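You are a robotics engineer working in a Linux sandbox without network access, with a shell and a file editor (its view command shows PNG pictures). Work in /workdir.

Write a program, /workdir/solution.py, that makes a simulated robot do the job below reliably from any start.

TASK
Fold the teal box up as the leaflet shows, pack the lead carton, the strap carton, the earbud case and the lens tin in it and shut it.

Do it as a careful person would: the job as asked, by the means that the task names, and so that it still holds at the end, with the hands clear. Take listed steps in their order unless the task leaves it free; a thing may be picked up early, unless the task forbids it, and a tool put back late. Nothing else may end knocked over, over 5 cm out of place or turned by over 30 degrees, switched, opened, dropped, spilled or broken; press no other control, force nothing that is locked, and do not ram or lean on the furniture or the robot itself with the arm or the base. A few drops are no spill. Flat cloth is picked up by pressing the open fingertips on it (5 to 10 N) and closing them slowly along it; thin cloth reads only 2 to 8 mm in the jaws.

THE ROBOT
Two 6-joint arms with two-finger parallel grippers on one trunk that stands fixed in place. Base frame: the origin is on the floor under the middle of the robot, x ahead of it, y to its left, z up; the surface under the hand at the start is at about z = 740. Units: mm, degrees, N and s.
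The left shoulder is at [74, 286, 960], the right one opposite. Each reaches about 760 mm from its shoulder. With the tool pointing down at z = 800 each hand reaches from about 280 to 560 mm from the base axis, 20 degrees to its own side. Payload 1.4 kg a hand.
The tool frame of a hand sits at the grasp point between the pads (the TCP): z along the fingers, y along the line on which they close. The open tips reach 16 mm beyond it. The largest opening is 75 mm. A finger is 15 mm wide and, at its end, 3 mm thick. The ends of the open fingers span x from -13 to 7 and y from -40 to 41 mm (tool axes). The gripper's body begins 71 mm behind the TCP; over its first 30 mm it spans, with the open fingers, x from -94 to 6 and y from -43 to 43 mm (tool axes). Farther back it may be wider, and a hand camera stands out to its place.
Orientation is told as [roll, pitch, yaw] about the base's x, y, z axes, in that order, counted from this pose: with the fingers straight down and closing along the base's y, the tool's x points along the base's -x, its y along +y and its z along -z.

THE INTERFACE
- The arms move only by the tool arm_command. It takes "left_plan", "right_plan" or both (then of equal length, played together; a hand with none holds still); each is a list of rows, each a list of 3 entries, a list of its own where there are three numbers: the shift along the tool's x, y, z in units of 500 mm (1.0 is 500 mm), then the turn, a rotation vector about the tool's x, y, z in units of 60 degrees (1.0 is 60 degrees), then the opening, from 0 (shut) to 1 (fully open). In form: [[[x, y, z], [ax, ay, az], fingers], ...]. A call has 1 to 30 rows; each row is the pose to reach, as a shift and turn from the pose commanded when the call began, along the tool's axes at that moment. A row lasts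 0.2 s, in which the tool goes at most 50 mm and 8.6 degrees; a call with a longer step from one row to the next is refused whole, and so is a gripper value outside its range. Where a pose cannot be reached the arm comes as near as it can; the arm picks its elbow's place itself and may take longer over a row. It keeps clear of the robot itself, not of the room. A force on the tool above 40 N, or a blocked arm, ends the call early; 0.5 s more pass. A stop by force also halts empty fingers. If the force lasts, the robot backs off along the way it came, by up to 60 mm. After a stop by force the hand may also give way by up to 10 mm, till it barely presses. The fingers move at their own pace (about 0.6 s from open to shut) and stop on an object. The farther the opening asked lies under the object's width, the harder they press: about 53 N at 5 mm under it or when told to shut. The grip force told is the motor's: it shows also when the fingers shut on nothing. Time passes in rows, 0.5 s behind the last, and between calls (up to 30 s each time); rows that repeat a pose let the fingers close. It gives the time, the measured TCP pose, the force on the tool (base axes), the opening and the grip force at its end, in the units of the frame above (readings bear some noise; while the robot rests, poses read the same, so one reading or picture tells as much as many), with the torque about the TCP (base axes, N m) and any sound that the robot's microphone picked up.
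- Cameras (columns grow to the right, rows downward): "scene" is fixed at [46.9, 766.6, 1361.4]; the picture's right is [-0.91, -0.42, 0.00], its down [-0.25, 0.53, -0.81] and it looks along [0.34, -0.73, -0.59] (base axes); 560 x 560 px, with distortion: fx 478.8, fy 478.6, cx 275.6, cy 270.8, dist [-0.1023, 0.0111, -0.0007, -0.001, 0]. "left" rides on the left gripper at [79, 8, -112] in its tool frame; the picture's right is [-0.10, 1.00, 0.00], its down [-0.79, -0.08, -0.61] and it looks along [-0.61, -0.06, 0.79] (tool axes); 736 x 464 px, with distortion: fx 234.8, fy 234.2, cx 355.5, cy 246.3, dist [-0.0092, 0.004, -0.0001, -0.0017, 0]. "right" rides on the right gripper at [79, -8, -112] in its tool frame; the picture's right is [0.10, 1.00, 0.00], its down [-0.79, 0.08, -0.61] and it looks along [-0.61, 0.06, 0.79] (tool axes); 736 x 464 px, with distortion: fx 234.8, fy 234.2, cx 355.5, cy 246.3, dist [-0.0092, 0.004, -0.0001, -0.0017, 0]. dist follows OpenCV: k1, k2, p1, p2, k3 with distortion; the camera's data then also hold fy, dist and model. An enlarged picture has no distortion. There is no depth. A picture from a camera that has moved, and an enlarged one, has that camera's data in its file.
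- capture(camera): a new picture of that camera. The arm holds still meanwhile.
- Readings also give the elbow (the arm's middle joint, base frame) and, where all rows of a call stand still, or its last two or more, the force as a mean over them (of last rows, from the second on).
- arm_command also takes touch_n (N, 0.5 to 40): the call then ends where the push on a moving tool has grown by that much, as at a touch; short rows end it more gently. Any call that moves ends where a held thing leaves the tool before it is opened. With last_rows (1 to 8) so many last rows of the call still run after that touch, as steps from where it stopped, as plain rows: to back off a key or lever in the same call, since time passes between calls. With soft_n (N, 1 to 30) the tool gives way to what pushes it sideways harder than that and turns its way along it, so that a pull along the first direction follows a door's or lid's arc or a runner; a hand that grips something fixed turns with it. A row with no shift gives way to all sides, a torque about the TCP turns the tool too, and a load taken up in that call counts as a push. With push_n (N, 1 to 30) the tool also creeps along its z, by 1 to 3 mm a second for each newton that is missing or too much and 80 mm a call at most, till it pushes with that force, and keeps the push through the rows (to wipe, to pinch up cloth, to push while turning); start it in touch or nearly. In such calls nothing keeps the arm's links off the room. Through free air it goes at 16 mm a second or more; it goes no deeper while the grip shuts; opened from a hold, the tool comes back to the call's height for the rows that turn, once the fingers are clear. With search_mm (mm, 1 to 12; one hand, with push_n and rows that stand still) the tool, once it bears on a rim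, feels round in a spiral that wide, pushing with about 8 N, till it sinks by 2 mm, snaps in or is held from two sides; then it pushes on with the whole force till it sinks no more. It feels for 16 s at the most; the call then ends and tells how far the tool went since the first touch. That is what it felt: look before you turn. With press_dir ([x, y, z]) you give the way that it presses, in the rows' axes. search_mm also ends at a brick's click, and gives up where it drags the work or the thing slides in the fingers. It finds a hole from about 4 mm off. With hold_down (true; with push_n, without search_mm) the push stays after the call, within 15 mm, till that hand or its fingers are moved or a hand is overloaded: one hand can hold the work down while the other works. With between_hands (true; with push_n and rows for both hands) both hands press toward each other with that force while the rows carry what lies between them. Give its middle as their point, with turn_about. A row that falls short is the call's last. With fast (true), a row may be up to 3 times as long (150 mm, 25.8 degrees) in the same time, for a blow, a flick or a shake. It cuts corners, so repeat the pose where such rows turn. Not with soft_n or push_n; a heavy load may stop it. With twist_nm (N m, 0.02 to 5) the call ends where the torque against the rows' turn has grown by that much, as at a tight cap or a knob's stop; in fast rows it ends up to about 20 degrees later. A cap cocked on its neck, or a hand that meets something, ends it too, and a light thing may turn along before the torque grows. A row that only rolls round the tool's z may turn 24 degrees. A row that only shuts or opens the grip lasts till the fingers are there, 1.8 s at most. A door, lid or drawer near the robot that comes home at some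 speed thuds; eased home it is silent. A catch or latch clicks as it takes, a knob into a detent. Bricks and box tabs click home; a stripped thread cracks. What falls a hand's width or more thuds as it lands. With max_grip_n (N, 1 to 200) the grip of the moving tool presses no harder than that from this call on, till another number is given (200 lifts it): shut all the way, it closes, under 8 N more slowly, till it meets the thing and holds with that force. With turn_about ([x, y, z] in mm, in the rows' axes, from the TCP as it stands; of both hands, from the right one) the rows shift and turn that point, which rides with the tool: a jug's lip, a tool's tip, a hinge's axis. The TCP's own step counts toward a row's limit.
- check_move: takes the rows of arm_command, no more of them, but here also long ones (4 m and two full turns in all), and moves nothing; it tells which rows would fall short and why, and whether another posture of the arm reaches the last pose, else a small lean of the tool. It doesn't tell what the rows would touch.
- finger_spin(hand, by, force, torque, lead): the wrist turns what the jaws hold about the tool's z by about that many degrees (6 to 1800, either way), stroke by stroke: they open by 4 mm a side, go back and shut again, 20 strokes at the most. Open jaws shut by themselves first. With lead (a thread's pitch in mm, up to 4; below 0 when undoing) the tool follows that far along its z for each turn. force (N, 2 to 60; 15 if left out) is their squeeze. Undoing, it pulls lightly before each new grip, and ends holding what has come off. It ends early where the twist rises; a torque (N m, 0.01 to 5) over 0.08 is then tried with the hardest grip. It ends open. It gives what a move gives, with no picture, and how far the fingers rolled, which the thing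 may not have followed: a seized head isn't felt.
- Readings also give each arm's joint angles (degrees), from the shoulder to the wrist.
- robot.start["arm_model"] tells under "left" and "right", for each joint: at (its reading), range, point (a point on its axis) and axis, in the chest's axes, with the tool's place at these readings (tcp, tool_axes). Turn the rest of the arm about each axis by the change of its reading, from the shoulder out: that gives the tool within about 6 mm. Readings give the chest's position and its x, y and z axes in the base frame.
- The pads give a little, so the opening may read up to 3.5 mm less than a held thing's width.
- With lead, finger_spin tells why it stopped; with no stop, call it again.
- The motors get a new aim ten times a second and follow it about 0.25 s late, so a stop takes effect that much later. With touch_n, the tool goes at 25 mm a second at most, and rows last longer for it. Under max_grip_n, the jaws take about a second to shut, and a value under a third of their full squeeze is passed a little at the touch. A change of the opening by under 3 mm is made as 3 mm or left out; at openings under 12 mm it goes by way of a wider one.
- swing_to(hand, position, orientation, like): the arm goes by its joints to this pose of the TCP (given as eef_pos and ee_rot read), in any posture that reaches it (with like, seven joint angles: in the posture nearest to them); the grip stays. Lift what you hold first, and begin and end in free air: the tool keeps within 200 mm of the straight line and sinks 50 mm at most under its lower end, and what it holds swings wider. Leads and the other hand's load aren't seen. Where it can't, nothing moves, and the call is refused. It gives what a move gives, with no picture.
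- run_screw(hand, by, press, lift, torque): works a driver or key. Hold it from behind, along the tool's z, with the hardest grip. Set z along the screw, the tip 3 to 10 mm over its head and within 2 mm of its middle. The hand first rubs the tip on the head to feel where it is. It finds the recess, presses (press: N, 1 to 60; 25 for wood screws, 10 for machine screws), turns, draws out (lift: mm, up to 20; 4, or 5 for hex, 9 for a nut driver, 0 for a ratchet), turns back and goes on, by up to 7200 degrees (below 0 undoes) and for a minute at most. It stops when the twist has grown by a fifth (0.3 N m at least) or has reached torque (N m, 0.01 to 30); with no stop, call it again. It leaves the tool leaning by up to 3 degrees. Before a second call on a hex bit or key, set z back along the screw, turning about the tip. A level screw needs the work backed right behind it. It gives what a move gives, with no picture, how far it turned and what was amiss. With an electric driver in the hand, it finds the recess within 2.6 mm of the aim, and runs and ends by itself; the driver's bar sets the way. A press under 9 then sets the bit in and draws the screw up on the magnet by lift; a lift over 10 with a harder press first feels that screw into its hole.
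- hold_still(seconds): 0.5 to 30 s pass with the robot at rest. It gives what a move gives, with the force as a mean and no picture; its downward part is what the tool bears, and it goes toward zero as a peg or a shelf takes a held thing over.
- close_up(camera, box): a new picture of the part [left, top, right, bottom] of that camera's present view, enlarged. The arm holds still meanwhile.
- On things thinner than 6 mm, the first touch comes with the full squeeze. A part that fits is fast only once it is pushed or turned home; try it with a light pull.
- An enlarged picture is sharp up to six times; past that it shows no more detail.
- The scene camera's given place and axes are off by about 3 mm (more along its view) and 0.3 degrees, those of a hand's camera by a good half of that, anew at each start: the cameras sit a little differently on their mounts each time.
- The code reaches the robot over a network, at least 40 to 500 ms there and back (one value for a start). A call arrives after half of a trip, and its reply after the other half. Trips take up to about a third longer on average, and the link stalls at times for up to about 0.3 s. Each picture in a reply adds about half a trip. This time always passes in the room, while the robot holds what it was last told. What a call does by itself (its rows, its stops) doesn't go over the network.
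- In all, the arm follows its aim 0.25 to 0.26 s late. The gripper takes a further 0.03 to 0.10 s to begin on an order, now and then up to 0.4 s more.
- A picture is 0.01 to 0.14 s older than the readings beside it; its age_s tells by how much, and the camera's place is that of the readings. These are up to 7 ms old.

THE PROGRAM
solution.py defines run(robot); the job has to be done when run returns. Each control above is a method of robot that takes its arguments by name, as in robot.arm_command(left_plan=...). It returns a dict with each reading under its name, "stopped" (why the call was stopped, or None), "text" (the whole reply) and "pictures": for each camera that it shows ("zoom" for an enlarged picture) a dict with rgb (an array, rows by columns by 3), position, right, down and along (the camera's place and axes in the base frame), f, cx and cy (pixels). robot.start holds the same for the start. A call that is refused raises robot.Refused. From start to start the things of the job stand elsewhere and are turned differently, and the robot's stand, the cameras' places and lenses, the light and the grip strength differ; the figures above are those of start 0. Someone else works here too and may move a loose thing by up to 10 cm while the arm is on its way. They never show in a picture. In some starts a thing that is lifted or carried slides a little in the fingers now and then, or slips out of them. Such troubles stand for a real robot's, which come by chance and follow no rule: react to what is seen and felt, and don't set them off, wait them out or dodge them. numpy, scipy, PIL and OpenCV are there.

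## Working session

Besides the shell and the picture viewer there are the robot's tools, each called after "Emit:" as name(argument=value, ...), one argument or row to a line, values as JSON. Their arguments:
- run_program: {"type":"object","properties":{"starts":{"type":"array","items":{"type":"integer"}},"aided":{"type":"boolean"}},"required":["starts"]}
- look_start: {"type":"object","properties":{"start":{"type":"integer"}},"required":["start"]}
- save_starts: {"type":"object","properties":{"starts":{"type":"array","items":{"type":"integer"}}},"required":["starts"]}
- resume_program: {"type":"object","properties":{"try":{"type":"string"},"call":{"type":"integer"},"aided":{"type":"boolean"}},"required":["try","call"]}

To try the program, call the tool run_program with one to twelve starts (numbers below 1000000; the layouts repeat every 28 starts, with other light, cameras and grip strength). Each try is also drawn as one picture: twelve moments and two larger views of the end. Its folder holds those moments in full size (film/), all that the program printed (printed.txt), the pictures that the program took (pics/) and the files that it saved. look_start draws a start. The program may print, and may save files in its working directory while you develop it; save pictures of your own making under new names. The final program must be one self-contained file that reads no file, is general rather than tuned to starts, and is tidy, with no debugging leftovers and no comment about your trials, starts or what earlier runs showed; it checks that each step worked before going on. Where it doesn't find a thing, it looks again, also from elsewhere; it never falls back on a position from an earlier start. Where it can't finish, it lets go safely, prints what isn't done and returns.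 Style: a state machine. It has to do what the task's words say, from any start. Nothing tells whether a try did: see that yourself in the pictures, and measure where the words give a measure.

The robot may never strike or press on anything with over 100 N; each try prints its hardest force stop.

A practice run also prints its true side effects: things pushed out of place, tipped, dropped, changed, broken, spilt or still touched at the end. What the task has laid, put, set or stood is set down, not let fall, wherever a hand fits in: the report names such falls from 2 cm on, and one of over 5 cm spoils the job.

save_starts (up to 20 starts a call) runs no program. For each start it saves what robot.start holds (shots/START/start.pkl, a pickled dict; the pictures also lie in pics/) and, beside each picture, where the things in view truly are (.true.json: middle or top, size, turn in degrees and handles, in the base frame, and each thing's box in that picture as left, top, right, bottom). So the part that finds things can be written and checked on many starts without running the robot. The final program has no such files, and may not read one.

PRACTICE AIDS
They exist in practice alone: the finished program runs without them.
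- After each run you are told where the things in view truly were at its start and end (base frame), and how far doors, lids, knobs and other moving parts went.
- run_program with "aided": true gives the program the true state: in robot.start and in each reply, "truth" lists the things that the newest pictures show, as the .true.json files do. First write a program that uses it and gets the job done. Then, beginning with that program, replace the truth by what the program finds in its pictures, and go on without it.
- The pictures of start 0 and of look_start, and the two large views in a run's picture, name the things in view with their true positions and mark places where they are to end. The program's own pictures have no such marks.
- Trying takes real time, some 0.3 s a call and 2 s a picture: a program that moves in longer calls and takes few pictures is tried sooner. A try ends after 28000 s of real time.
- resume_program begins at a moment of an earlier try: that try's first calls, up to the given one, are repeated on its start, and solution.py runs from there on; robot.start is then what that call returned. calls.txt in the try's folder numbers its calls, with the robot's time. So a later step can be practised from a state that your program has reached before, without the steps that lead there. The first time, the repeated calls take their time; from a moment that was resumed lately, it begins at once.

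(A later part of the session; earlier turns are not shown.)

```bash
cd /workdir && cat src/f_things.py
```

```text
# ------------------------------------------------------------------ packing

TABLE = Frame.on_table(500, -140, 0)      # the part of the table that the right hand works on
TABLE_REACH = (340, 380)
PLACES = {"lead carton": (42, -26), "strap carton": (-42, -29), "earbud case": (-42, 28), "lens tin": (42, 33)}
BITE = 3.0                                # height of the fingertips over a thing's foot
ELBOW_ROOM = 22.0                         # kept free between the box and a thing
RAKES = [(slope, 0, 20.0) for slope in (70, 60, 52)] + [(slope, -90, 0.0) for slope in (29, 25, 21)]   # slope, roll, opening
VIEWPOINTS = ((380, -260), (440, -80), (330, -420))


def recognise(picture, floor, reach, doubtful=()):
    """Poses for the things that the picture shows; a poor likeness will do for the doubtful tints."""
    seen = sorted(((sighting.likeness, name, sighting.pose) for name in THINGS
                   for sighting in sightings(picture, THINGS[name], floor, reach)), key=lambda entry: -entry[0])
    found = {}
    for likeness, name, pose in seen:
        if (likeness > (0.35 if THINGS[name].tint in doubtful else 0.75) and name not in found
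                and all(apart(pose, other)[0] > 25 for other in found.values())):
            found[name] = pose
    note("seen", *[f"{name[:4]} {likeness:.2f}" for likeness, name, _ in seen if likeness > 0.6])
    return found


def survey(bench):
    """Find the things that are not yet packed, if need be with the right hand's camera; returns the scene camera's picture."""
    def loose_in(picture):
        floor = bench.box(card_outlines(bench.angles)[0])
        return {name: pose for name, pose in recognise(picture, TABLE, TABLE_REACH).items()
                if name not in bench.packed and not (bench.packed and depth_in(floor, pose.t) > 0)}

    overview = bench.overview(TABLE.t, (260, 280, 60))
    bench.things = loose_in(overview)
    for place in VIEWPOINTS:
        if len(bench.things) + len(bench.packed) < len(THINGS):
            bench.things = {**loose_in(bench.view_from(bench.right, *place)), **bench.things}
    bench.park(bench.right)
    return overview


def sight(bench, arm, name):
    """Find a thing in a picture of the hand, close to where it is thought to be."""
    pose = outlined(bench.arms.picture(arm.name), THINGS[name], bench.things[name])
    if pose is None:
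        raise Trouble(f"the {name} is no longer where it was")
    bench.things[name] = pose


def astride(pose, bearing, lean, height, gap=None):
    """The way point for the fingers on both sides of a thing; the bearing tells the camera's side."""
    return At(pose(W * (height + 6 * sin(abs(lean)))), leaning(turn(W, pose.yaw + bearing) @ U, lean), gap)


def grips_for(bench, arm, name, leans):
    """The bearings and leans with which the hand reaches a thing, the best first."""
    pose = bench.things[name]
    bearings = np.arange(0, 360, 30 if THINGS[name].round else 180)
    others = [other(THINGS[key].outline) for key, other in bench.things.items() if key != name]

    def room(bearing):
        tips = pose(np.outer((-38, 38), turn(W, bearing) @ V))
        return min([-depth_in(outline, tip) for outline in others for tip in tips] + [14])

    return [(bearing, lean) for bearing, lean in sorted(product(bearings, leans), key=lambda grip: (-room(grip[0]), leans.index(grip[1])))
            if arm.reaches(WORLD, [astride(pose, bearing, lean, height) for height in (BITE, 60)])]


def pick_up(bench, arm, name, bearing, lean):
    thing = THINGS[name]
    gap = min(OPEN, thing.width + 22)
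    bench.travel(arm, bench.in_box(astride(bench.things[name], bearing, lean, 70, OPEN)))
    sight(bench, arm, name)
    bench.arms.move(WORLD, {arm: [astride(bench.things[name], bearing, lean, 40, OPEN)]})
    bench.arms.settle(arm)
    sight(bench, arm, name)
    pose = bench.things[name]
    bench.arms.move(WORLD, {arm: [astride(pose, bearing, lean, height, gap) for height in (36, 30, BITE)]}, speed=8)
    if arm.tip_in(pose).t[2] - arm.aim_in(pose).t[2] > 8:
        raise Trouble(f"a finger has come down on something beside the {name}")
    bench.arms.settle(arm)
    bench.arms.move(WORLD, {arm: [At(gap=0.0)] * 6}, max_grip_n=30)
    note("picked", arm.opening, arm.squeeze)
    if abs(arm.opening + 1 - thing.width) > 4:
        raise Trouble(f"the {name} is not properly in the hand")
    bench.arms.move(WORLD, {arm: [astride(pose, bearing, lean, 35)]}, speed=10)


def set_down(bench, arm, name, pose, bearing, lean):
    """Lower the held thing to a pose, given in the box's frame, and let it go."""
    bench.move(arm, astride(pose, bearing, lean, max(bench.tip(arm)[2] - 8, 28)), astride(pose, bearing, lean, 28), speed=10)
    bench.arms.settle(arm)
    bench.move(arm, astride(pose, bearing, lean, BITE), speed=6)
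    bench.move(arm, *[At(gap=THINGS[name].width + 9.0)] * 3, max_grip_n=200)
    bench.move(arm, astride(pose, bearing, lean, 70), speed=12)
    bench.things[name] = bench.box @ pose


def work_area(bench):
    """Points around all of the table that the box still needs."""
    now = card_outlines(bench.angles)
    flat = turning(bench) + [stance(bench, name) for name in BLANK_STANCES if not bench.back_set]
    return np.concatenate([bench.box(np.concatenate(now))] + [pose(BLANK) for pose in flat]
                          + [stance(bench, name)(now[0]) for name in STANCES if name not in BLANK_STANCES])


def clearance(area, name, pose):
    return -max(depth_in(area, point) for point in pose(THINGS[name].outline[::2]))


def free_table(bench, picture, name):
    """A map of the table with a cell for each millimetre: 1 where nothing lies but the named thing."""
    shift = vec(*TABLE_REACH, 0) - TABLE.t
    free = np.uint8(picture.from_above(TABLE, TABLE_REACH)(picture.tints()["wood"]))
    free = cv2.morphologyEx(free, cv2.MORPH_CLOSE, np.ones((4, 4)))
    for key, pose in bench.things.items():
        top = pose(THINGS[key].outline * 1.3 + W * THINGS[key].height)
        behind = top + (top - picture.camera.t) * THINGS[key].height / (picture.camera.t - top)[:, 2:]
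        free[filled(free.shape, hull_of(np.r_[top, behind] + shift))] = 1
    for key, pose in bench.things.items():
        if key != name:
            free[filled(free.shape, hull_of(pose(THINGS[key].outline * 1.1) + shift))] = 0
    return free


def read_map(table, points):
    cells = (np.asarray(points) - TABLE.t)[..., :2] + TABLE_REACH
    return Picture.sample(table, cells)


def put_aside(bench, picture, name):
    """Bring a thing to a place where it is out of the way and easy to take."""
    arm, thing, area = bench.right, THINGS[name], work_area(bench)
    grips = grips_for(bench, arm, name, (10, 0, 20, 28, -10, -20))
    if not grips:
        return rake(bench, picture, name)
    free = cv2.erode(free_table(bench, picture, name), np.ones((thing.width + 44, thing.length + 12)))
    spots = [vec(x, y, TABLE_Z) for x in np.arange(260, 620, 8) for y in np.arange(-150, -500, -8)]
    spots = sorted((spot for spot in spots if read_map(free, [spot])[0]), key=lambda spot: spot[0] + abs(spot[1] + 235))
    for spot in (spot for spot in spots if clearance(area, name, Frame(t=spot)) > ELBOW_ROOM + 12):
        for bearing, lean in grips[:8]:
            pose = Frame(turn(W, 180 - bearing), spot)
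            if arm.reaches(WORLD, [astride(pose, bearing, own, height) for own in (lean, max(lean, 14)) for height in (BITE, 70)]):
                pick_up(bench, arm, name, bearing, lean)
                bench.arms.move(WORLD, {arm: [astride(pose, bearing, lean, 38)]}, speed=25)
                return set_down(bench, arm, name, bench.box.inverse() @ pose, bearing, lean)
    raise Trouble(f"there is no room for the {name}")


def rake(bench, picture, name):
    """Draw a thing towards the arm over free table, with the fingertips on its top."""
    arm, start, height = bench.right, bench.things[name].t, THINGS[name].height
    shoulder = arm.chain.points[0] * (1, 1, 0) + W * TABLE_Z
    outward = unit(start - shoulder)
    room = cv2.distanceTransform(free_table(bench, picture, name), cv2.DIST_L2, 3)
    needed = min(read_map(room, [start])[0] - 3, 44)

    def merit(pull):
        radius, end_room = np.linalg.norm(start + pull - shoulder), read_map(room, [start + pull])[0]
        return -max(radius, 450) + 3 * min(end_room, 60) - 0.1 * np.linalg.norm(pull)

    pulls = [turn(W, bearing) @ outward * length for bearing in range(70, 291, 10) for length in range(30, 300, 15)]
    pull = max((pull for pull in pulls if read_map(room, start + np.outer(np.linspace(0, 1, 30), pull)).min() > needed),
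               key=merit, default=None)
    if pull is None or merit(pull) < merit(ZERO) + 20:
        others = {apart(pose, Frame(t=start - outward * 60))[0]: key for key, pose in bench.things.items() if key != name}
        if not others or not grips_for(bench, arm, others[min(others)], (10, 0, 20, 28, -10, -20)):
            raise Trouble(f"the {name} cannot be drawn into reach")
        return put_aside(bench, picture, others[min(others)])

    def way(option):
        short, (slope, roll, gap) = option
        R = leaning(-outward, 0) @ turn(V, slope - 90) @ turn(W, roll)
        top = bench.things[name].t - outward * short + W * (height + (2 if roll else 6 * cos(slope)))
        return [At(top - outward * 50 + W * 60, R, gap), At(top - outward * 15 + W * 25, R), At(top + W * 12, R), At(top, R),
                At(top + pull * (0.4 if roll else 1), R)]

    option = bench.choose(arm, lambda option: list(map(bench.in_box, way(option))), product((0, 8, 14), RAKES))
    note("rake", name, option[0], option[1], pull)
    bench.travel(arm, bench.in_box(way(option)[0]))
    sight(bench, arm, name)
    bench.arms.move(WORLD, {arm: way(option)[1:2]})
    sight(bench, arm, name)
    *_, over, on, end = way(option)
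    bench.arms.move(WORLD, {arm: [over, on, At(push=-W * 6), end, At(push=ZERO)]}, speed=8)
    bench.rise(arm, 80)


def clear_way(bench):
    """Take the things off the part of the table that the box needs."""
    for _ in range(20):
        picture, area = survey(bench), work_area(bench)
        in_the_way = [name for name, pose in bench.things.items() if clearance(area, name, pose) < ELBOW_ROOM]
        if not in_the_way:
            return
        put_aside(bench, picture, min(in_the_way, key=lambda name: np.linalg.norm(bench.things[name].t - bench.right.chain.points[0])))
    raise Trouble("the things do not get out of the box's way")


def place_for(name, bearing):
    return Frame(turn(W, heading(NEAR) - bearing), (*PLACES[name], CARD))


def take_stock(bench):
    """See which things lie in the box, with the right hand's camera."""
    arm = bench.right
    bench.travel(arm, bench.drawn_in(arm, At(vec(0, 0, 100), leaning(NEAR, 5), OPEN)), 100)
    bench.look(arm)
    floor = bench.box @ Frame(t=W * CARD)
    found = recognise(bench.arms.picture(arm.name), floor, (125, 110), ("yellow", "pink"))
    bench.packed = {name for name, pose in found.items() if (np.abs(floor.inverse()(pose.t)) < (85, 65, 1)).all()}


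def pack_one(bench, name):
    """Put a thing in the box, or else where that can be done from."""
    arm, picture = bench.right, survey(bench)
    if name not in bench.things:
        raise Trouble(f"the {name} is nowhere to be seen")
    for bearing, lean in grips_for(bench, arm, name, (8, 14, 20, 0)):
        place = place_for(name, bearing)
        if arm.reaches(bench.box, [astride(place, bearing, lean, height) for height in (BITE, 80)]):
            pick_up(bench, arm, name, bearing, lean)
            bench.travel(arm, astride(place, bearing, lean, 74), 74)
            bench.look(arm)
            set_down(bench, arm, name, place, bearing, lean)
            return take_stock(bench)
    put_aside(bench, picture, name)


def pack(bench):
    stand_tray(bench)
    take_stock(bench)
    for _ in range(24):
        missing = [name for name in THINGS if name not in bench.packed]
        if not missing:
            return
        pack_one(bench, missing[0])
    raise Trouble("not all things are in the box")
```

```bash
cd /workdir && ls runs/122_start20/pics | tail -40; cat dev/pics.py; grep -n "seen\|== \|rake\|picked" runs/122_start20/dev.txt | head -60
```

```text
934_right.json
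934_right.png
937_right.json
937_right.png
945_scene.json
945_scene.png
946_zoom.json
946_zoom.png
949_right.json
949_right.png
954_right.json
954_right.png
955_right.json
955_right.png
959_zoom.json
959_zoom.png
962_right.json
962_right.png
965_right.json
965_right.png
968_right.json
968_right.png
976_scene.json
976_scene.png
977_zoom.json
977_zoom.png
980_right.json
980_right.png
985_right.json
985_right.png
986_right.json
986_right.png
989_zoom.json
989_zoom.png
992_right.json
992_right.png
995_right.json
995_right.png
998_right.json
998_right.png
"""python3 dev/pics.py run start first last [step] : contact sheet of the program's own pictures"""
import sys,glob,cv2,numpy as np,os
d=f'/workdir/runs/{int(sys.argv[1]):03d}_start{sys.argv[2]}/pics/'; fs=sorted(f for f in os.listdir(d) if f.endswith('png') and not f.startswith('000'))
fs=[f for f in fs if int(sys.argv[3])<=int(f.split('_')[0])<=int(sys.argv[4])][::int(sys.argv[5]) if len(sys.argv)>5 else 1]
H=int(os.environ.get('H',390)); ims=[]
for f in fs[:12]:
    im=((cv2.imread(d+f)/255.)**.8*255).astype(np.uint8); im=cv2.resize(im,(int(im.shape[1]*H/im.shape[0]),H),interpolation=cv2.INTER_AREA); cv2.putText(im,f,(4,16),0,.55,(0,255,255),2); ims.append(im)
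rows=[[]]
for im in ims:
    if sum(i.shape[1] for i in rows[-1])+im.shape[1]>1600: rows.append([])
    rows[-1].append(im)
rows=[np.hstack(r) for r in rows]; W=max(r.shape[1] for r in rows)
cv2.imwrite('/workdir/tmp/a.png',np.vstack([np.pad(r,((0,0),(0,W-r.shape[1]),(0,0))) for r in rows])); print(len(fs))
1:== find the box [0] t=0
8:== fold the near side wall [34] t=69
9:     seen lens 0.99 earb 0.98 lead 0.97 stra 0.95 lens 0.79 earb 0.74 lead 0.63
12:     picked 44.1 26.6
13:     seen lens 0.98 earb 0.98 lead 0.97 stra 0.95 lens 0.79 earb 0.75 lead 0.63
16:     picked 34.6 29.4
17:     seen lens 0.99 earb 0.98 lead 0.97 lens 0.79 earb 0.75 lead 0.64
18:     seen earb 0.98 lead 0.96 lens 0.78 earb 0.73 lead 0.64 lens 0.62
19:     seen earb 0.98 lens 0.73 lens 0.73 earb 0.71 lens 0.64
20:     seen earb 0.98 lens 0.81 lead 0.67
23:     picked 44.8 26.2
24:     seen lens 0.99 earb 0.98 lead 0.96 lens 0.80 earb 0.75 lead 0.63
25:     seen earb 0.97 lead 0.83 lens 0.78 earb 0.74 lead 0.63 lens 0.62
26:     seen earb 0.98 lens 0.81 earb 0.79 lens 0.73 earb 0.66 lens 0.60
27:     seen earb 0.98 lead 0.94 lens 0.81 lead 0.68
30:     picked 37.2 29.4
31:     seen earb 0.99 lens 0.98 lead 0.96 lens 0.80 earb 0.76 lead 0.63
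32:     seen earb 0.98 lead 0.85 lens 0.81 earb 0.72 lead 0.64 lens 0.60
33:     seen lens 0.90 earb 0.88 lens 0.74 earb 0.72 earb 0.66 lens 0.60
34:     seen earb 0.98 lead 0.95 lens 0.83 lead 0.68 stra 0.61
44:== fold the far side wall [196] t=439
45:     seen earb 0.99 lens 0.98 lead 0.96 lens 0.79 earb 0.76 lead 0.63
46:     seen earb 0.98 lead 0.86 lens 0.81 earb 0.73 lead 0.64 lens 0.60
47:     seen lens 0.89 earb 0.87 lens 0.75 earb 0.74 earb 0.65 lens 0.62
48:     seen earb 0.98 lead 0.96 lens 0.84 lead 0.68 stra 0.60
58:== turn the near back ear in [262] t=621
59:     seen lens 0.99 earb 0.99 lead 0.97 lens 0.80 earb 0.76 lead 0.63
60:     seen earb 0.98 lead 0.84 lens 0.82 earb 0.75 lead 0.64 lens 0.62
61:     seen lens 0.89 earb 0.88 lens 0.75 earb 0.74 earb 0.66 lens 0.61
62:     seen earb 0.98 lead 0.96 lens 0.83 lead 0.67
68:== turn the far back ear in [316] t=751
69:     seen lens 0.99 earb 0.99 lead 0.97 lens 0.80 earb 0.75 lead 0.63
70:     seen earb 0.97 lead 0.85 lens 0.81 earb 0.73 lead 0.64 lens 0.61
71:     seen lens 0.89 earb 0.88 lens 0.79 earb 0.78 earb 0.66 lens 0.62
72:     seen earb 0.98 lead 0.97 lens 0.84 lead 0.68
77:== turn the near front ear in [356] t=853
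78:     seen lens 0.98 earb 0.98 lead 0.96 lens 0.80 earb 0.76 lead 0.64
79:     seen earb 0.97 lead 0.85 lens 0.82 earb 0.73 lead 0.64 lens 0.61
80:     seen lens 0.89 earb 0.87 lens 0.77 earb 0.75 earb 0.66 lens 0.61
81:     seen earb 0.98 lead 0.95 lens 0.83 lead 0.67
89:== turn the far front ear in [420] t=1007
90:     seen earb 0.98 lens 0.98 lead 0.97 lens 0.80 earb 0.76 stra 0.65 lead 0.64
91:     seen earb 0.97 lead 0.83 lens 0.81 earb 0.76 lead 0.64 lens 0.64
92:     seen lens 0.90 earb 0.88 earb 0.79 lens 0.79 earb 0.69 lens 0.62
93:     seen earb 0.98 lead 0.95 lens 0.84 lead 0.68
99:== fold the front wall [473] t=1135
100:     seen earb 0.99 lens 0.98 lead 0.96 lens 0.79 earb 0.76 stra 0.69 lead 0.63
101:     seen earb 0.97 lead 0.84 lens 0.81 earb 0.75 lead 0.64 lens 0.63
102:     seen lens 0.89 earb 0.89 lens 0.77 earb 0.76 earb 0.69 lens 0.62
103:     seen earb 0.97 lead 0.96 lens 0.84 lead 0.67
114:== lock the front wall [547] t=1328
115:     seen earb 0.99 lens 0.98 lead 0.96 lens 0.80 earb 0.76 lead 0.63
116:     seen earb 0.98 lead 0.85 lens 0.80 earb 0.75 lead 0.65 lens 0.63
117:     seen earb 0.90 lens 0.89 earb 0.81 lens 0.79 earb 0.70 lens 0.61
118:     seen earb 0.98 lead 0.95 lens 0.83 lead 0.68
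124:== crease the back wall [592] t=1465
125:     seen earb 0.98 lens 0.98 lead 0.96 lens 0.80 earb 0.76 lead 0.63
126:     seen earb 0.97 lead 0.84 lens 0.82 earb 0.72 lead 0.64 lens 0.60
127:     seen lens 0.90 earb 0.88 lens 0.77 earb 0.75 earb 0.68 lens 0.60
128:     seen earb 0.98 lead 0.96 lens 0.84 lead 0.67
```

```bash
cd /workdir && cat src/c_sight.py
```

```text
# ----------------------------------------------------------------- pictures

class Picture:
    """A picture with its camera."""

    def __init__(self, data):
        self.rgb = data["rgb"]
        self.height, self.width = self.rgb.shape[:2]
        self.camera = Frame(np.array([data["right"], data["down"], data["along"]]).T, data["position"])
        self.focal = vec(data["f"], data.get("fy", data["f"]))
        self.centre = vec(data["cx"], data["cy"])
        self.dist = np.array(data.get("dist", np.zeros(5)), float)
        smooth = cv2.GaussianBlur(self.rgb.astype(np.float32), (0, 0), 0.6)
        self.teal = (smooth[..., 1:].mean(-1) - smooth[..., 0]) / (smooth.mean(-1) + 12)
        grey = (np.abs(self.teal - 0.04) < 0.19) & (smooth.mean(-1) < 95)
        self.veil = cv2.morphologyEx(grey.astype(np.float32), cv2.MORPH_OPEN, np.ones((5, 5)))     # the grippers

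    def project(self, points):
        local = (np.asarray(points, float) - self.camera.t) @ self.camera.R
        depth = np.maximum(local[..., 2], 1.0)
        x, y = local[..., 0] / depth, local[..., 1] / depth
        k1, k2, p1, p2, k3 = self.dist
        r2 = x * x + y * y
        k = 1 + k1 * r2 + k2 * r2 ** 2 + k3 * r2 ** 3
        bent = np.stack([x * k + 2 * p1 * x * y + p2 * (r2 + 2 * x * x),
                         y * k + p1 * (r2 + 2 * y * y) + 2 * p2 * x * y], -1)
        return np.where((r2 < 4)[..., None], bent * self.focal + self.centre, -1e4)

    def rays(self, pixels):
        K = np.array([[self.focal[0], 0, self.centre[0]], [0, self.focal[1], self.centre[1]], [0, 0, 1]])
        flat = cv2.undistortPoints(np.asarray(pixels, float).reshape(-1, 1, 2), K, self.dist)[:, 0]
        return np.c_[flat, np.ones(len(flat))] @ self.camera.R.T

    def holds(self, pixels, border=3):
        x, y = pixels[..., 0], pixels[..., 1]
        return (x > border) & (x < self.width - border) & (y > border) & (y < self.height - border)

    def tints(self):
        """Masks of the colours that matter, judged against the wood of the table."""
        r, g, b = np.log(cv2.GaussianBlur(self.rgb.astype(np.float32), (0, 0), 0.8) + 2).transpose(2, 0, 1)
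        wood = (np.abs(r - g - 0.32) < 0.22) & (np.abs(b - g + 0.45) < 0.25) & (g > 3.8)
        red, blue, level = (c - np.median(c[wood] if wood.any() else c) for c in (r - g, b - g, g))
        grey = (blue > 0.16) & (np.abs(red + 0.26) < 0.18)
        return {"yellow": (blue < -0.35) & (np.abs(red + 0.05) < 0.25) & (level > -1.2),
                "pink": (blue > 0.2) & (red > -0.04) & (level > -1.2), "pale": grey & (level > -0.4),
                "robot": (blue > 0.1) & (red > -0.5) & (level <= -0.4), "wood": wood}

    def from_above(self, plane, reach):
        """A function that maps a mask of the picture on a plane, with a cell for each millimetre."""
        x, y = np.meshgrid(np.arange(-reach[0], reach[0]), np.arange(-reach[1], reach[1]))
        pixels = np.float32(self.project(plane(np.stack([x, y, 0 * x], -1))))
        return lambda mask, outside=0: cv2.remap(np.float32(mask), pixels, None, cv2.INTER_LINEAR, borderValue=outside) > 0.5

    @staticmethod
    def sample(image, pixels):
        return map_coordinates(image, [pixels[..., 1], pixels[..., 0]], order=1, mode="nearest")


def climb(merit, start, steps):
    """A summit of the merit near the start, and its height; the steps are halved three times."""
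    best, height = np.array(start, float), merit(*start)
    for scale in (1, 0.5, 0.25, 0.125):
        risen = True
        while risen:
            risen = False
            for step in np.r_[np.diag(steps), -np.diag(steps)] * scale:
                found = merit(*(best + step))
                if found > height:
                    best, height, risen = best + step, found, True
    return best, height


def hull_of(points):
    return cv2.convexHull(np.float32(points)[:, :2].copy())[:, 0]


def depth_in(points, point):
    """How far a point lies within the hull of the points, seen from above; below 0 outside of it."""
    return cv2.pointPolygonTest(hull_of(points), (float(point[0]), float(point[1])), True)


def filled(shape, *polygons):
    canvas = np.zeros(shape, np.uint8)
    for polygon in polygons:
        cv2.fillPoly(canvas, [np.round(np.clip(polygon, -2000, 2000) * 8).astype(np.int32)], 1, shift=3)
    return canvas > 0


# ------------------------------------------------------------------ the box
# Box frame: u across the blank, v towards the lid, w up from the table; origin under the
# middle of the bottom. Panels are given as they lie in the flat blank.

CARD = 2.7


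class Panel:
    def __init__(self, parent, hinge, outward, outline, creases, holes=()):
        self.parent, self.outward = parent, outward
        self.hinge = vec(*hinge, CARD / 2)
        self.axis = np.cross(outward, W)
        self.outline = np.array(outline, float)
        self.length = ((self.outline - hinge) @ outward[:2]).max()
        rim = np.array(self.rim_of(self.outline, creases, 1)
                       + [point for hole in holes for point in self.rim_of(np.array(hole), (), -1)])
        self.rim, self.normals, self.on_crease = rim[:, :3], rim[:, 3:6], rim[:, 6] > 0
        self.corner = self.outline.min(0) - 2
        self.mask = np.zeros(((self.outline.max(0) - self.corner + 2) * 2).astype(int)[::-1], np.uint8)
        cv2.fillPoly(self.mask, [np.round((np.array(line) - self.corner) * 2).astype(np.int32)
                                 for line in (outline, *holes)], 1)

    @staticmethod
    def rim_of(line, creases, side):
        ends = np.roll(line, -1, 0)
        side = side * np.sign((line[:, 0] * ends[:, 1] - line[:, 1] * ends[:, 0]).sum())
        rim = []
        for index, (a, b) in enumerate(zip(line, ends)):
            size = np.linalg.norm(b - a)
            along = (b - a) / size
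            rim += [(*(a + along * s), CARD / 2, side * along[1], -side * along[0], 0, index in creases)
                    for s in np.arange(2.5, size - 2.5, 4.0)]
        return rim

    def covers(self, points):
        cell = np.round((points[..., :2] - self.corner) * 2).astype(int)
        return self.mask[np.clip(cell[..., 1], 0, self.mask.shape[0] - 1),
                         np.clip(cell[..., 0], 0, self.mask.shape[1] - 1)] > 0


def blank_panels():
    def both(half):
        return half + [(-u, v) for u, v in half[::-1]]

    slots = [[(s * 34.7, -73.5), (s * 71.3, -73.5), (s * 71.3, -69), (s * 34.7, -69)] for s in (-1, 1)]
    panels = {
        "bottom": Panel(None, (0, 0), V, both([(96.6, -76.7), (96.6, 76.6)]), (0, 1, 2, 3), slots),
        "front": Panel("bottom", (0, -76.7), -V, both([(97, -76.7), (97, -129.7)]), (1, 3)),
        "top": Panel("front", (0, -129.7), -V, both([(93.2, -129.7), (93.2, -136.3)]), (1, 3)),
        "inner": Panel("top", (0, -136.3), -V, both([(93, -136.3), (90.3, -187.5), (70, -187.5), (68, -190.5),
                                                    (37, -190.5), (35.5, -187.5)]), (11,)),
        "back": Panel("bottom", (0, 76.6), V, both([(96, 76.6), (96, 129.7)]), (1, 3)),
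        "lid": Panel("back", (0, 129.7), V, both([(92.3, 129.7), (92.3, 272.6)]), (0, 1, 2, 3)),
        "flap": Panel("lid", (0, 272.6), V, both([(86.5, 272.6), (75, 314.5)]), (3,)),
    }
    wing = [(92.3, 135), (98, 136.5), (108.5, 141), (118.5, 151), (127.5, 165), (136.3, 183), (136.3, 245.7),
            (92.3, 263)]
    ear = [(98.7, 73.3), (146.7, 73.3), (146.7, 114), (136.8, 132.6), (98.7, 132.6)]
    for s, side in ((-1, "left"), (1, "right")):
        panels[f"{side} side"] = Panel("bottom", (s * 96.6, 0), s * U, [
            (s * 96.6, -73.3), (s * 148.5, -73.3), (s * 148.5, 73.3), (s * 96.6, 73.3)], (0, 2, 3))
        panels[f"{side} wing"] = Panel("lid", (s * 92.3, 210), s * U, [(s * u, v) for u, v in wing], (7,))
        for e, end in ((-1, "front"), (1, "back")):
            panels[f"{side} {end} ear"] = Panel(f"{side} side", (s * 122, e * 73.3), e * V,
                                                [(s * u, e * v) for u, v in ear], (0,))
    return panels


PANELS = blank_panels()
HINGES = [name for name in PANELS if name != "bottom"]
LOCKED = {"front": 90, "top": 83, "inner": 97, "left side": 90, "right side": 90, "left front ear": 90, "right front ear": 90}
UPRIGHT = 74.0          # a front wall that stands so steeply by itself is held by its tabs
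RIM_PANEL = np.concatenate([[k] * len(p.rim) for k, p in enumerate(PANELS.values())])
RIM_CREASE = np.concatenate([p.on_crease for p in PANELS.values()])


def panel_frames(pose, angles):
    """For each panel, where its points in the flat blank have got to."""
    frames = {"bottom": pose}
    for name in HINGES:
        panel = PANELS[name]
        frames[name] = frames[panel.parent] @ Frame.about(panel.hinge, turn(panel.axis, angles[name]))
    return frames


def card_in_the_way(frames, eye, points):
    """Per panel and point: where the ray from the eye meets the panel, 1 being the point itself."""
    hits = np.full((len(PANELS), len(points)), np.inf)
    for k, (name, panel) in enumerate(PANELS.items()):
        back = frames[name].inverse()
        start = back(eye)
        ray = back(points) - start
        share = (CARD / 2 - start[2]) / np.where(np.abs(ray[:, 2]) < 1e-6, 1e-6, ray[:, 2])
        met = (share > 0) & (share < 50)
        met[met] = panel.covers(start + share[met, None] * ray[met])
        hits[k, met] = share[met]
    return hits


Rim = namedtuple("Rim", "points pixels across panel")


def visible_rim(picture, frames):
    """The points of the card's rim at which the picture should change from teal to something else."""
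    eye = picture.camera.t
    points, normals, faces = [], [], []
    for name, panel in PANELS.items():
        frame = frames[name]
        face = frame.R[:, 2] * np.sign((eye - frame(panel.hinge)) @ frame.R[:, 2])
        points.append(frame(panel.rim) + face * CARD / 2)
        normals.append(panel.normals @ frame.R.T)
        faces.append(np.tile(face, (len(panel.rim), 1)))
    points, normals, faces = map(np.concatenate, (points, normals, faces))
    sight = eye - points
    distance = np.linalg.norm(sight, axis=1)
    sight /= distance[:, None]
    pixels = picture.project(points)
    tangent = picture.project(points + np.cross(faces, normals)) - pixels
    across = tangent[:, ::-1] * (1, -1) / (np.linalg.norm(tangent, axis=1)[:, None] + 1e-9)
    facing, cut = (faces * sight).sum(1), (normals * sight).sum(1)
    edge_on = ~RIM_CREASE & (facing <= 0.1) & (cut > 0.5)       # nothing shows there but the brown cut
    outwards = np.where(edge_on[:, None], -faces, normals)
    stretch = ((picture.project(points + outwards) - pixels) * across).sum(1)
    across *= np.sign(stretch)[:, None]
    scale = picture.focal[0] / distance
    step = outwards * np.clip(1.6 / (np.abs(stretch) + 1e-6), 1.2, 12)[:, None]
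    beyond = points + step - faces * CARD * np.where(edge_on, 1.0, 0.5)[:, None]
    hits = card_in_the_way(frames, eye, np.r_[points - normals - faces * CARD / 2, beyond, (points - step)[edge_on]])
    hits[RIM_PANEL, np.arange(len(points))] = np.inf
    hidden, behind, backing = np.split(hits.min(0), [len(points), 2 * len(points)])
    shows_cut = ~RIM_CREASE & (cut * CARD * scale > 1.2) & (behind > 1.01)
    seen = picture.holds(pixels) & (hidden > 0.995)
    shows_face = facing > np.where(RIM_CREASE, 0.01, 0.1)
    shows_face[edge_on] = np.isfinite(backing)
    own = seen & shows_face & (np.isinf(behind) | shows_cut)
    other = seen & shows_cut & np.isfinite(behind) & (cut * CARD * scale > 2.5)
    far_side = points[other] - faces[other] * CARD
    return Rim(np.r_[points[own], far_side], np.r_[pixels[own], picture.project(far_side)],
               np.r_[across[own], -across[other]], np.r_[RIM_PANEL[own], RIM_PANEL[other]])


def find_edges(picture, rim, reach):
    """For each rim point, the offset in pixels to the nearest place where the teal ends, or nan."""
    offsets = np.arange(-reach - 3, reach + 4.01, 0.5)
    pixels = rim.pixels[:, None] + rim.across[:, None] * offsets[:, None]
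    profile = picture.sample(picture.teal, pixels)
    drop = profile[:, 4:-8] - profile[:, 8:-4]
    before, at, after = drop[:, :-2], drop[:, 1:-1], drop[:, 2:]
    veiled = picture.sample(picture.veil, pixels[:, 13:-1]) > 0.5
    edge = (at >= before) & (at > after) & (at > 0.15) & (profile[:, 3:-11] > 0.25) & ~veiled
    places = offsets[7:-7]
    nearest = np.where(edge, np.abs(places), np.inf).argmin(1)
    pick = np.arange(len(nearest)), nearest
    curve = np.minimum(before[pick] - 2 * at[pick] + after[pick], -1e-6)
    return np.where(edge[pick], places[nearest] + 0.25 * (before[pick] - after[pick]) / curve, np.nan)


def unveiled(picture, rim):
    """Which rim points are not behind the robot."""
    inside, outside = rim.pixels - 2 * rim.across, rim.pixels + 3 * rim.across
    return (np.abs(picture.sample(picture.teal, inside) - 0.07) > 0.2) & (picture.sample(picture.veil, outside) < 0.5)


def moved_by(name):
    """Which panels turn with a hinge."""
    def below(panel):
        return panel is not None and (panel == name or below(PANELS[panel].parent))
    return np.array([below(panel) for panel in PANELS])


MOVED_BY = {name: moved_by(name) for name in HINGES}
ROUGH = (25, 25, 6, 2, 2, 8)            # doubts about the box's pose, in mm and degrees
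ON_TABLE = (15, 15, 2, 0.7, 0.7, 6)


class Fit(namedtuple("Fit", "pose angles matched share")):
    """The box as a picture shows it, with the number and the share of rim points that bear it out."""

    @property
    def good(self):
        return self.matched >= 40 and self.share >= np.interp(self.matched, (80, 120), (0.5, 0.38))


def fit_box(picture, guess, doubt, pose, angles, loose, ignore, reaches):
    """Fit the box's pose, within some doubt of a guess, and the loose hinges' angles to the edges in a picture."""
    angles, first = dict(angles), dict(angles)
    ignored = np.any([MOVED_BY[name] for name in ignore] + [np.zeros(len(PANELS), bool)], 0)
    for reach in reaches:
        for _ in range(2):
            frames = panel_frames(pose, angles)
            rim = visible_rim(picture, frames)
            rim = Rim(*(part[~ignored[rim.panel]] for part in rim))
            offsets = find_edges(picture, rim, reach)
            found = ~np.isnan(offsets)
            if found.sum() < 12:
                return Fit(pose, angles, 0, 0.0)
            points, pixels, across, panel = (part[found] for part in rim)
            offsets, middle = offsets[found], points.mean(0)
            motions = [np.tile(axis, (len(points), 1)) for axis in np.eye(3)]
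            motions += [np.cross(axis, points - middle) * np.radians(1) for axis in np.eye(3)]
            for name in loose:
                frame, own = frames[name], PANELS[name]
                motions.append(np.cross(frame.R @ own.axis, points - frame(own.hinge))
                               * np.radians(1) * MOVED_BY[name][panel, None])
            J = np.array([((picture.project(points + 0.1 * m) - pixels) * across).sum(1) * 10 for m in motions]).T
            prior = (reach / np.r_[doubt, np.full(len(loose), 4.0)]) ** 2
            gone = np.r_[middle - guess(pose.inverse()(middle)), to_rotvec(pose.R @ guess.R.T),
                         [angles[name] - first[name] for name in loose]]
            step = np.zeros(len(prior))
            for _ in range(3):
                weight = 1 / (1 + ((offsets - J @ step) / (reach / 4)) ** 2)
                step = np.linalg.solve(J.T @ (J * weight[:, None]) + np.diag(prior),
                                       J.T @ (weight * offsets) - prior * gone)
            pose = Frame(t=step[:3]) @ Frame.about(middle, from_rotvec(step[3:6])) @ pose
            for name, change in zip(loose, step[6:]):
                angles[name] += change
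    matched = int((np.abs(offsets) < 1.2).sum())
    return Fit(pose, angles, matched, matched / max(matched, unveiled(picture, rim).sum(), 1))


def spot_checks(picture):
    """Points on rays through a coarse grid of pixels, and how much it counts that card lies on each."""
    pixels = np.stack(np.meshgrid(np.arange(4, picture.width, 8), np.arange(4, picture.height, 8)), -1).reshape(-1, 2)
    weights = np.where(picture.sample(picture.teal, pixels) > 0.25, 0.5, -0.25 * (1 - picture.sample(picture.veil, pixels)))
    return picture.camera.t + picture.rays(pixels) * 100, weights


def agreement(picture, spots, pose, angles, reach):
    """Points of the card's rim and area that the picture confirms, less those that it refutes."""
    frames = panel_frames(pose, angles)
    rim = visible_rim(picture, frames)
    closeness = np.nan_to_num(1 - (find_edges(picture, rim, reach) / (reach + 1)) ** 2)
    covered = np.isfinite(card_in_the_way(frames, picture.camera.t, spots[0])).any(0)
    crowd = (np.exp(-cdist(rim.pixels, rim.pixels, "sqeuclidean") / 12) * (rim.across @ rim.across.T > 0.5)).sum(1)
    return 1.4 * (closeness - 0.5 * ((closeness == 0) & unveiled(picture, rim))) @ (1 / np.maximum(crowd, 1)) + spots[1] @ covered


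def springy(angles):
    """The hinges of panels that neither lie on the table nor are held by the locked front wall."""
    def raised(name):
        return name != "bottom" and (abs(angles[name]) > 5 or raised(PANELS[name].parent))

    return [name for name in HINGES if raised(name) and not (angles["front"] > UPRIGHT and name in LOCKED)]


def measure_box(picture, guess, angles, ranges, doubt=ON_TABLE):
    """Like fit_box, for hinges of which no more is known than a range of angles."""
    loose = [name for name in springy(angles) if name not in ranges]
    pose = fit_box(picture, guess, doubt, guess, angles, [], ranges, (24, 16)).pose
    pose, angles, *_ = fit_box(picture, guess, doubt, pose, angles, loose, ranges, (12, 8, 5, 3))
    expected, spots = dict(angles), spot_checks(picture)

    def merit(pose, angles, reach):
        return agreement(picture, spots, pose, angles, reach) - 0.05 * sum(abs(angles[name] - expected[name]) for name in ranges)

    def best(names, step, reach):
        grid = product(*(np.arange(ranges[name][0], ranges[name][1] + 1, step) for name in names))
        return max(({**angles, **dict(zip(names, values))} for values in grid), key=lambda trial: merit(pose, trial, reach))

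    for first, second in zip(ranges, list(ranges)[1:]):
        if MOVED_BY[first][list(PANELS).index(second)]:
            angles = fit_box(picture, guess, doubt, pose, best((first, second), 5.0, 6), [first, second], [], (6, 4)).angles
    rough = angles
    for name in ranges:
        angles = best((name,), 2.0, 3)
    fits = [fit_box(picture, guess, doubt, pose, start, loose + list(ranges), [], (5, 4, 3, 2))
            for start in ([angles] if angles == rough else [angles, rough])]
    return max(fits, key=lambda fit: merit(fit.pose, fit.angles, 2))


def card_outlines(angles):
    return [frame(np.insert(PANELS[name].outline, 2, CARD / 2, 1)) for name, frame in panel_frames(WORLD, angles).items()]


def find_box(picture, angles, ranges, yaws):
    """The pose on the table in which the box best covers the largest patch of teal, and how well it does."""
    teal = cv2.morphologyEx(np.uint8(picture.teal > 0.25), cv2.MORPH_OPEN, np.ones((3, 3)))
    count, labels, stats, _ = cv2.connectedComponentsWithStats(cv2.dilate(teal, np.ones((5, 5))))
    if count < 2:
        return None, 0.0
    teal = ((labels == 1 + stats[1:, 4].argmax()) & (teal > 0))[::2, ::2]
    loose = [name for name in ("front", "back", "lid") if name in ranges]
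    limits = np.reshape([ranges[name] for name in loose], (-1, 2)).T
    breaks = np.cumsum([len(panel.outline) for panel in PANELS.values()])[:-1]

    @cache
    def corners(*values):
        return np.concatenate(card_outlines({**angles, **dict(zip(loose, np.clip(values, *limits)))}))

    def likeness(x, y, yaw, *values):
        shown = filled(teal.shape, *np.split(picture.project(Frame.on_table(x, y, yaw)(corners(*values))) / 2, breaks))
        return (shown & teal).sum() / (shown | teal).sum()

    def summit(yaw, values):
        middle = (corners(*values).min(0) + corners(*values).max(0)) / 2
        x, y, _ = picture.camera.t + ray * (TABLE_Z + middle[2] - picture.camera.t[2]) / ray[2] - turn(W, yaw) @ middle
        return climb(likeness, (x, y, yaw, *values), [12, 12, 8] + [12] * len(loose))

    ray = picture.rays(np.argwhere(teal).mean(0)[::-1] * 2)[0]
    guesses = {tuple(angles[name] for name in loose), *map(tuple, limits)}
    place, merit = max((summit(*start) for start in product(yaws, guesses)), key=lambda top: top[1])
    return Frame.on_table(*place[:3]), merit


# --------------------------------------------------------------- the things

class Thing:
    """A thing to pack; its x runs along its longer side."""

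    def __init__(self, length, width, height, rounding, tint):
        self.length, self.width, self.height, self.tint = length, width, height, tint
        self.round = rounding * 2 == width
        self.outline = np.array([(np.sign(cos(corner + 45)) * (length / 2 - rounding) + rounding * cos(corner + arc),
                                  np.sign(sin(corner + 45)) * (width / 2 - rounding) + rounding * sin(corner + arc), 0)
                                 for corner in (0, 90, 180, 270) for arc in (0, 22, 45, 68, 90)])
        closed = np.r_[self.outline, self.outline[:1]]
        run = np.r_[0, np.cumsum(np.linalg.norm(np.diff(closed, axis=0), axis=1))]
        self.rim = np.array([np.interp(np.linspace(0, run[-1], 60, endpoint=False), run, part) for part in closed.T]).T
        self.normals = np.array([unit(np.cross(along, W)) for along in np.roll(self.rim, -1, 0) - np.roll(self.rim, 1, 0)])


THINGS = {"lead carton": Thing(66, 46, 20, 0, "yellow"), "strap carton": Thing(70, 36, 17, 0, "pink"),
          "earbud case": Thing(58, 38, 21, 11, "pale"), "lens tin": Thing(46, 46, 18, 23, "pale")}
Sighting = namedtuple("Sighting", "pose likeness")


def sightings(picture, thing, floor, reach):
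    """Where the picture shows something like the thing, on the floor given and within reach of its origin."""
    view = picture.from_above(floor @ Frame(t=W * thing.height), reach)
    tints = picture.tints()
    own, hidden = view(tints[thing.tint]), view(tints["robot"], outside=1) & ~view(tints[thing.tint])
    own = cv2.morphologyEx(own.astype(np.uint8), cv2.MORPH_CLOSE, np.ones((5, 5)))
    count, labels, stats, middles = cv2.connectedComponentsWithStats(cv2.morphologyEx(own, cv2.MORPH_OPEN, np.ones((9, 9))))
    eye, found = floor.inverse()(picture.camera.t), []
    for label in range(1, count):
        place, size, area = stats[label, :2], stats[label, 2:4], stats[label, 4]
        if not 0.3 < area / (thing.length * thing.width) < 3.5 or place.min() == 0 or (place + size - 2 * vec(*reach)).max() == 0:
            continue
        corner = np.maximum(middles[label].astype(int) - 75, 0)
        window = np.s_[corner[1]:corner[1] + 150, corner[0]:corner[0] + 150]
        blob = (cv2.dilate((labels[window] == label).astype(np.uint8), np.ones((7, 7))) & own[window]) > 0
        other, shift = (own[window] == 0) & ~hidden[window], vec(*reach) - corner

        def likeness(x, y, yaw):
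            top = (thing.outline @ turn(W, yaw).T)[:, :2] + (x, y)
            foot = top + (eye[:2] - top) * thing.height / eye[2]
            face = filled(blob.shape, top + shift)
            whole = filled(blob.shape, hull_of(np.r_[top, foot] + shift))
            shown = face if thing.tint == "pale" else whole
            return (whole & blob).sum() / (blob.sum() + (shown & other).sum() + 0.25 * (shown & hidden[window]).sum())

        first = middles[label] - reach
        (x, y, yaw), merit = max((climb(likeness, (*first, yaw), (6, 6, 10)) for yaw in (0, 60, 120)), key=lambda top: top[1])
        found.append(Sighting(floor @ Frame(turn(W, yaw), (x, y, 0)), merit))
    return found


def outlined(picture, thing, guess):
    """The pose near the guess at which edges frame the thing, or None; glare does not disturb that."""
    shades = np.log(cv2.GaussianBlur(picture.rgb.astype(np.float32), (0, 0), 0.7) + 8)
    facing = thing.normals @ guess.inverse()(picture.camera.t) > 40
    points, normals = np.r_[thing.rim + W * thing.height, thing.rim[facing]], np.r_[thing.normals, thing.normals[facing]]
    weights = np.where(points[:, 2] > 0, 2, 1)

    def framed(shifts, yaw, band):
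        sides = (guess((points + side * normals) @ turn(W, yaw).T + shifts[:, None]) for side in (-band, band))
        inside, outside = (cv2.remap(shades, np.float32(picture.project(side)), None, cv2.INTER_LINEAR) for side in sides)
        return np.average(np.minimum(np.linalg.norm(inside - outside, axis=2) / 0.3, 1), 1, weights)

    shifts, yaws = vec(*product(range(-22, 23, 2), range(-22, 23, 2), [0])), np.arange(-12, 13, 4)
    row, column = np.unravel_index(np.argmax([framed(shifts, yaw, 2) for yaw in yaws]), (len(yaws), len(shifts)))
    (x, y, yaw), merit = climb(lambda x, y, yaw: framed(vec((x, y, 0)), yaw, 1.5)[0], (*shifts[column, :2], yaws[row]), (2, 2, 4))
    pose = guess @ Frame(turn(W, 0 if thing.round else yaw), (x, y, 0))
    tinted = picture.sample(np.float32(picture.tints()[thing.tint]), picture.project(pose(thing.rim * 0.8 + W * thing.height)))
    note("sight", merit * 100, tinted.mean() * 100, x, y, yaw)
    return pose if merit > 0.6 and tinted.mean() > 0.3 else None
```

```bash
cd /workdir && H=520 python3 dev/pics.py 122 20 959 968
```

```text
4
```

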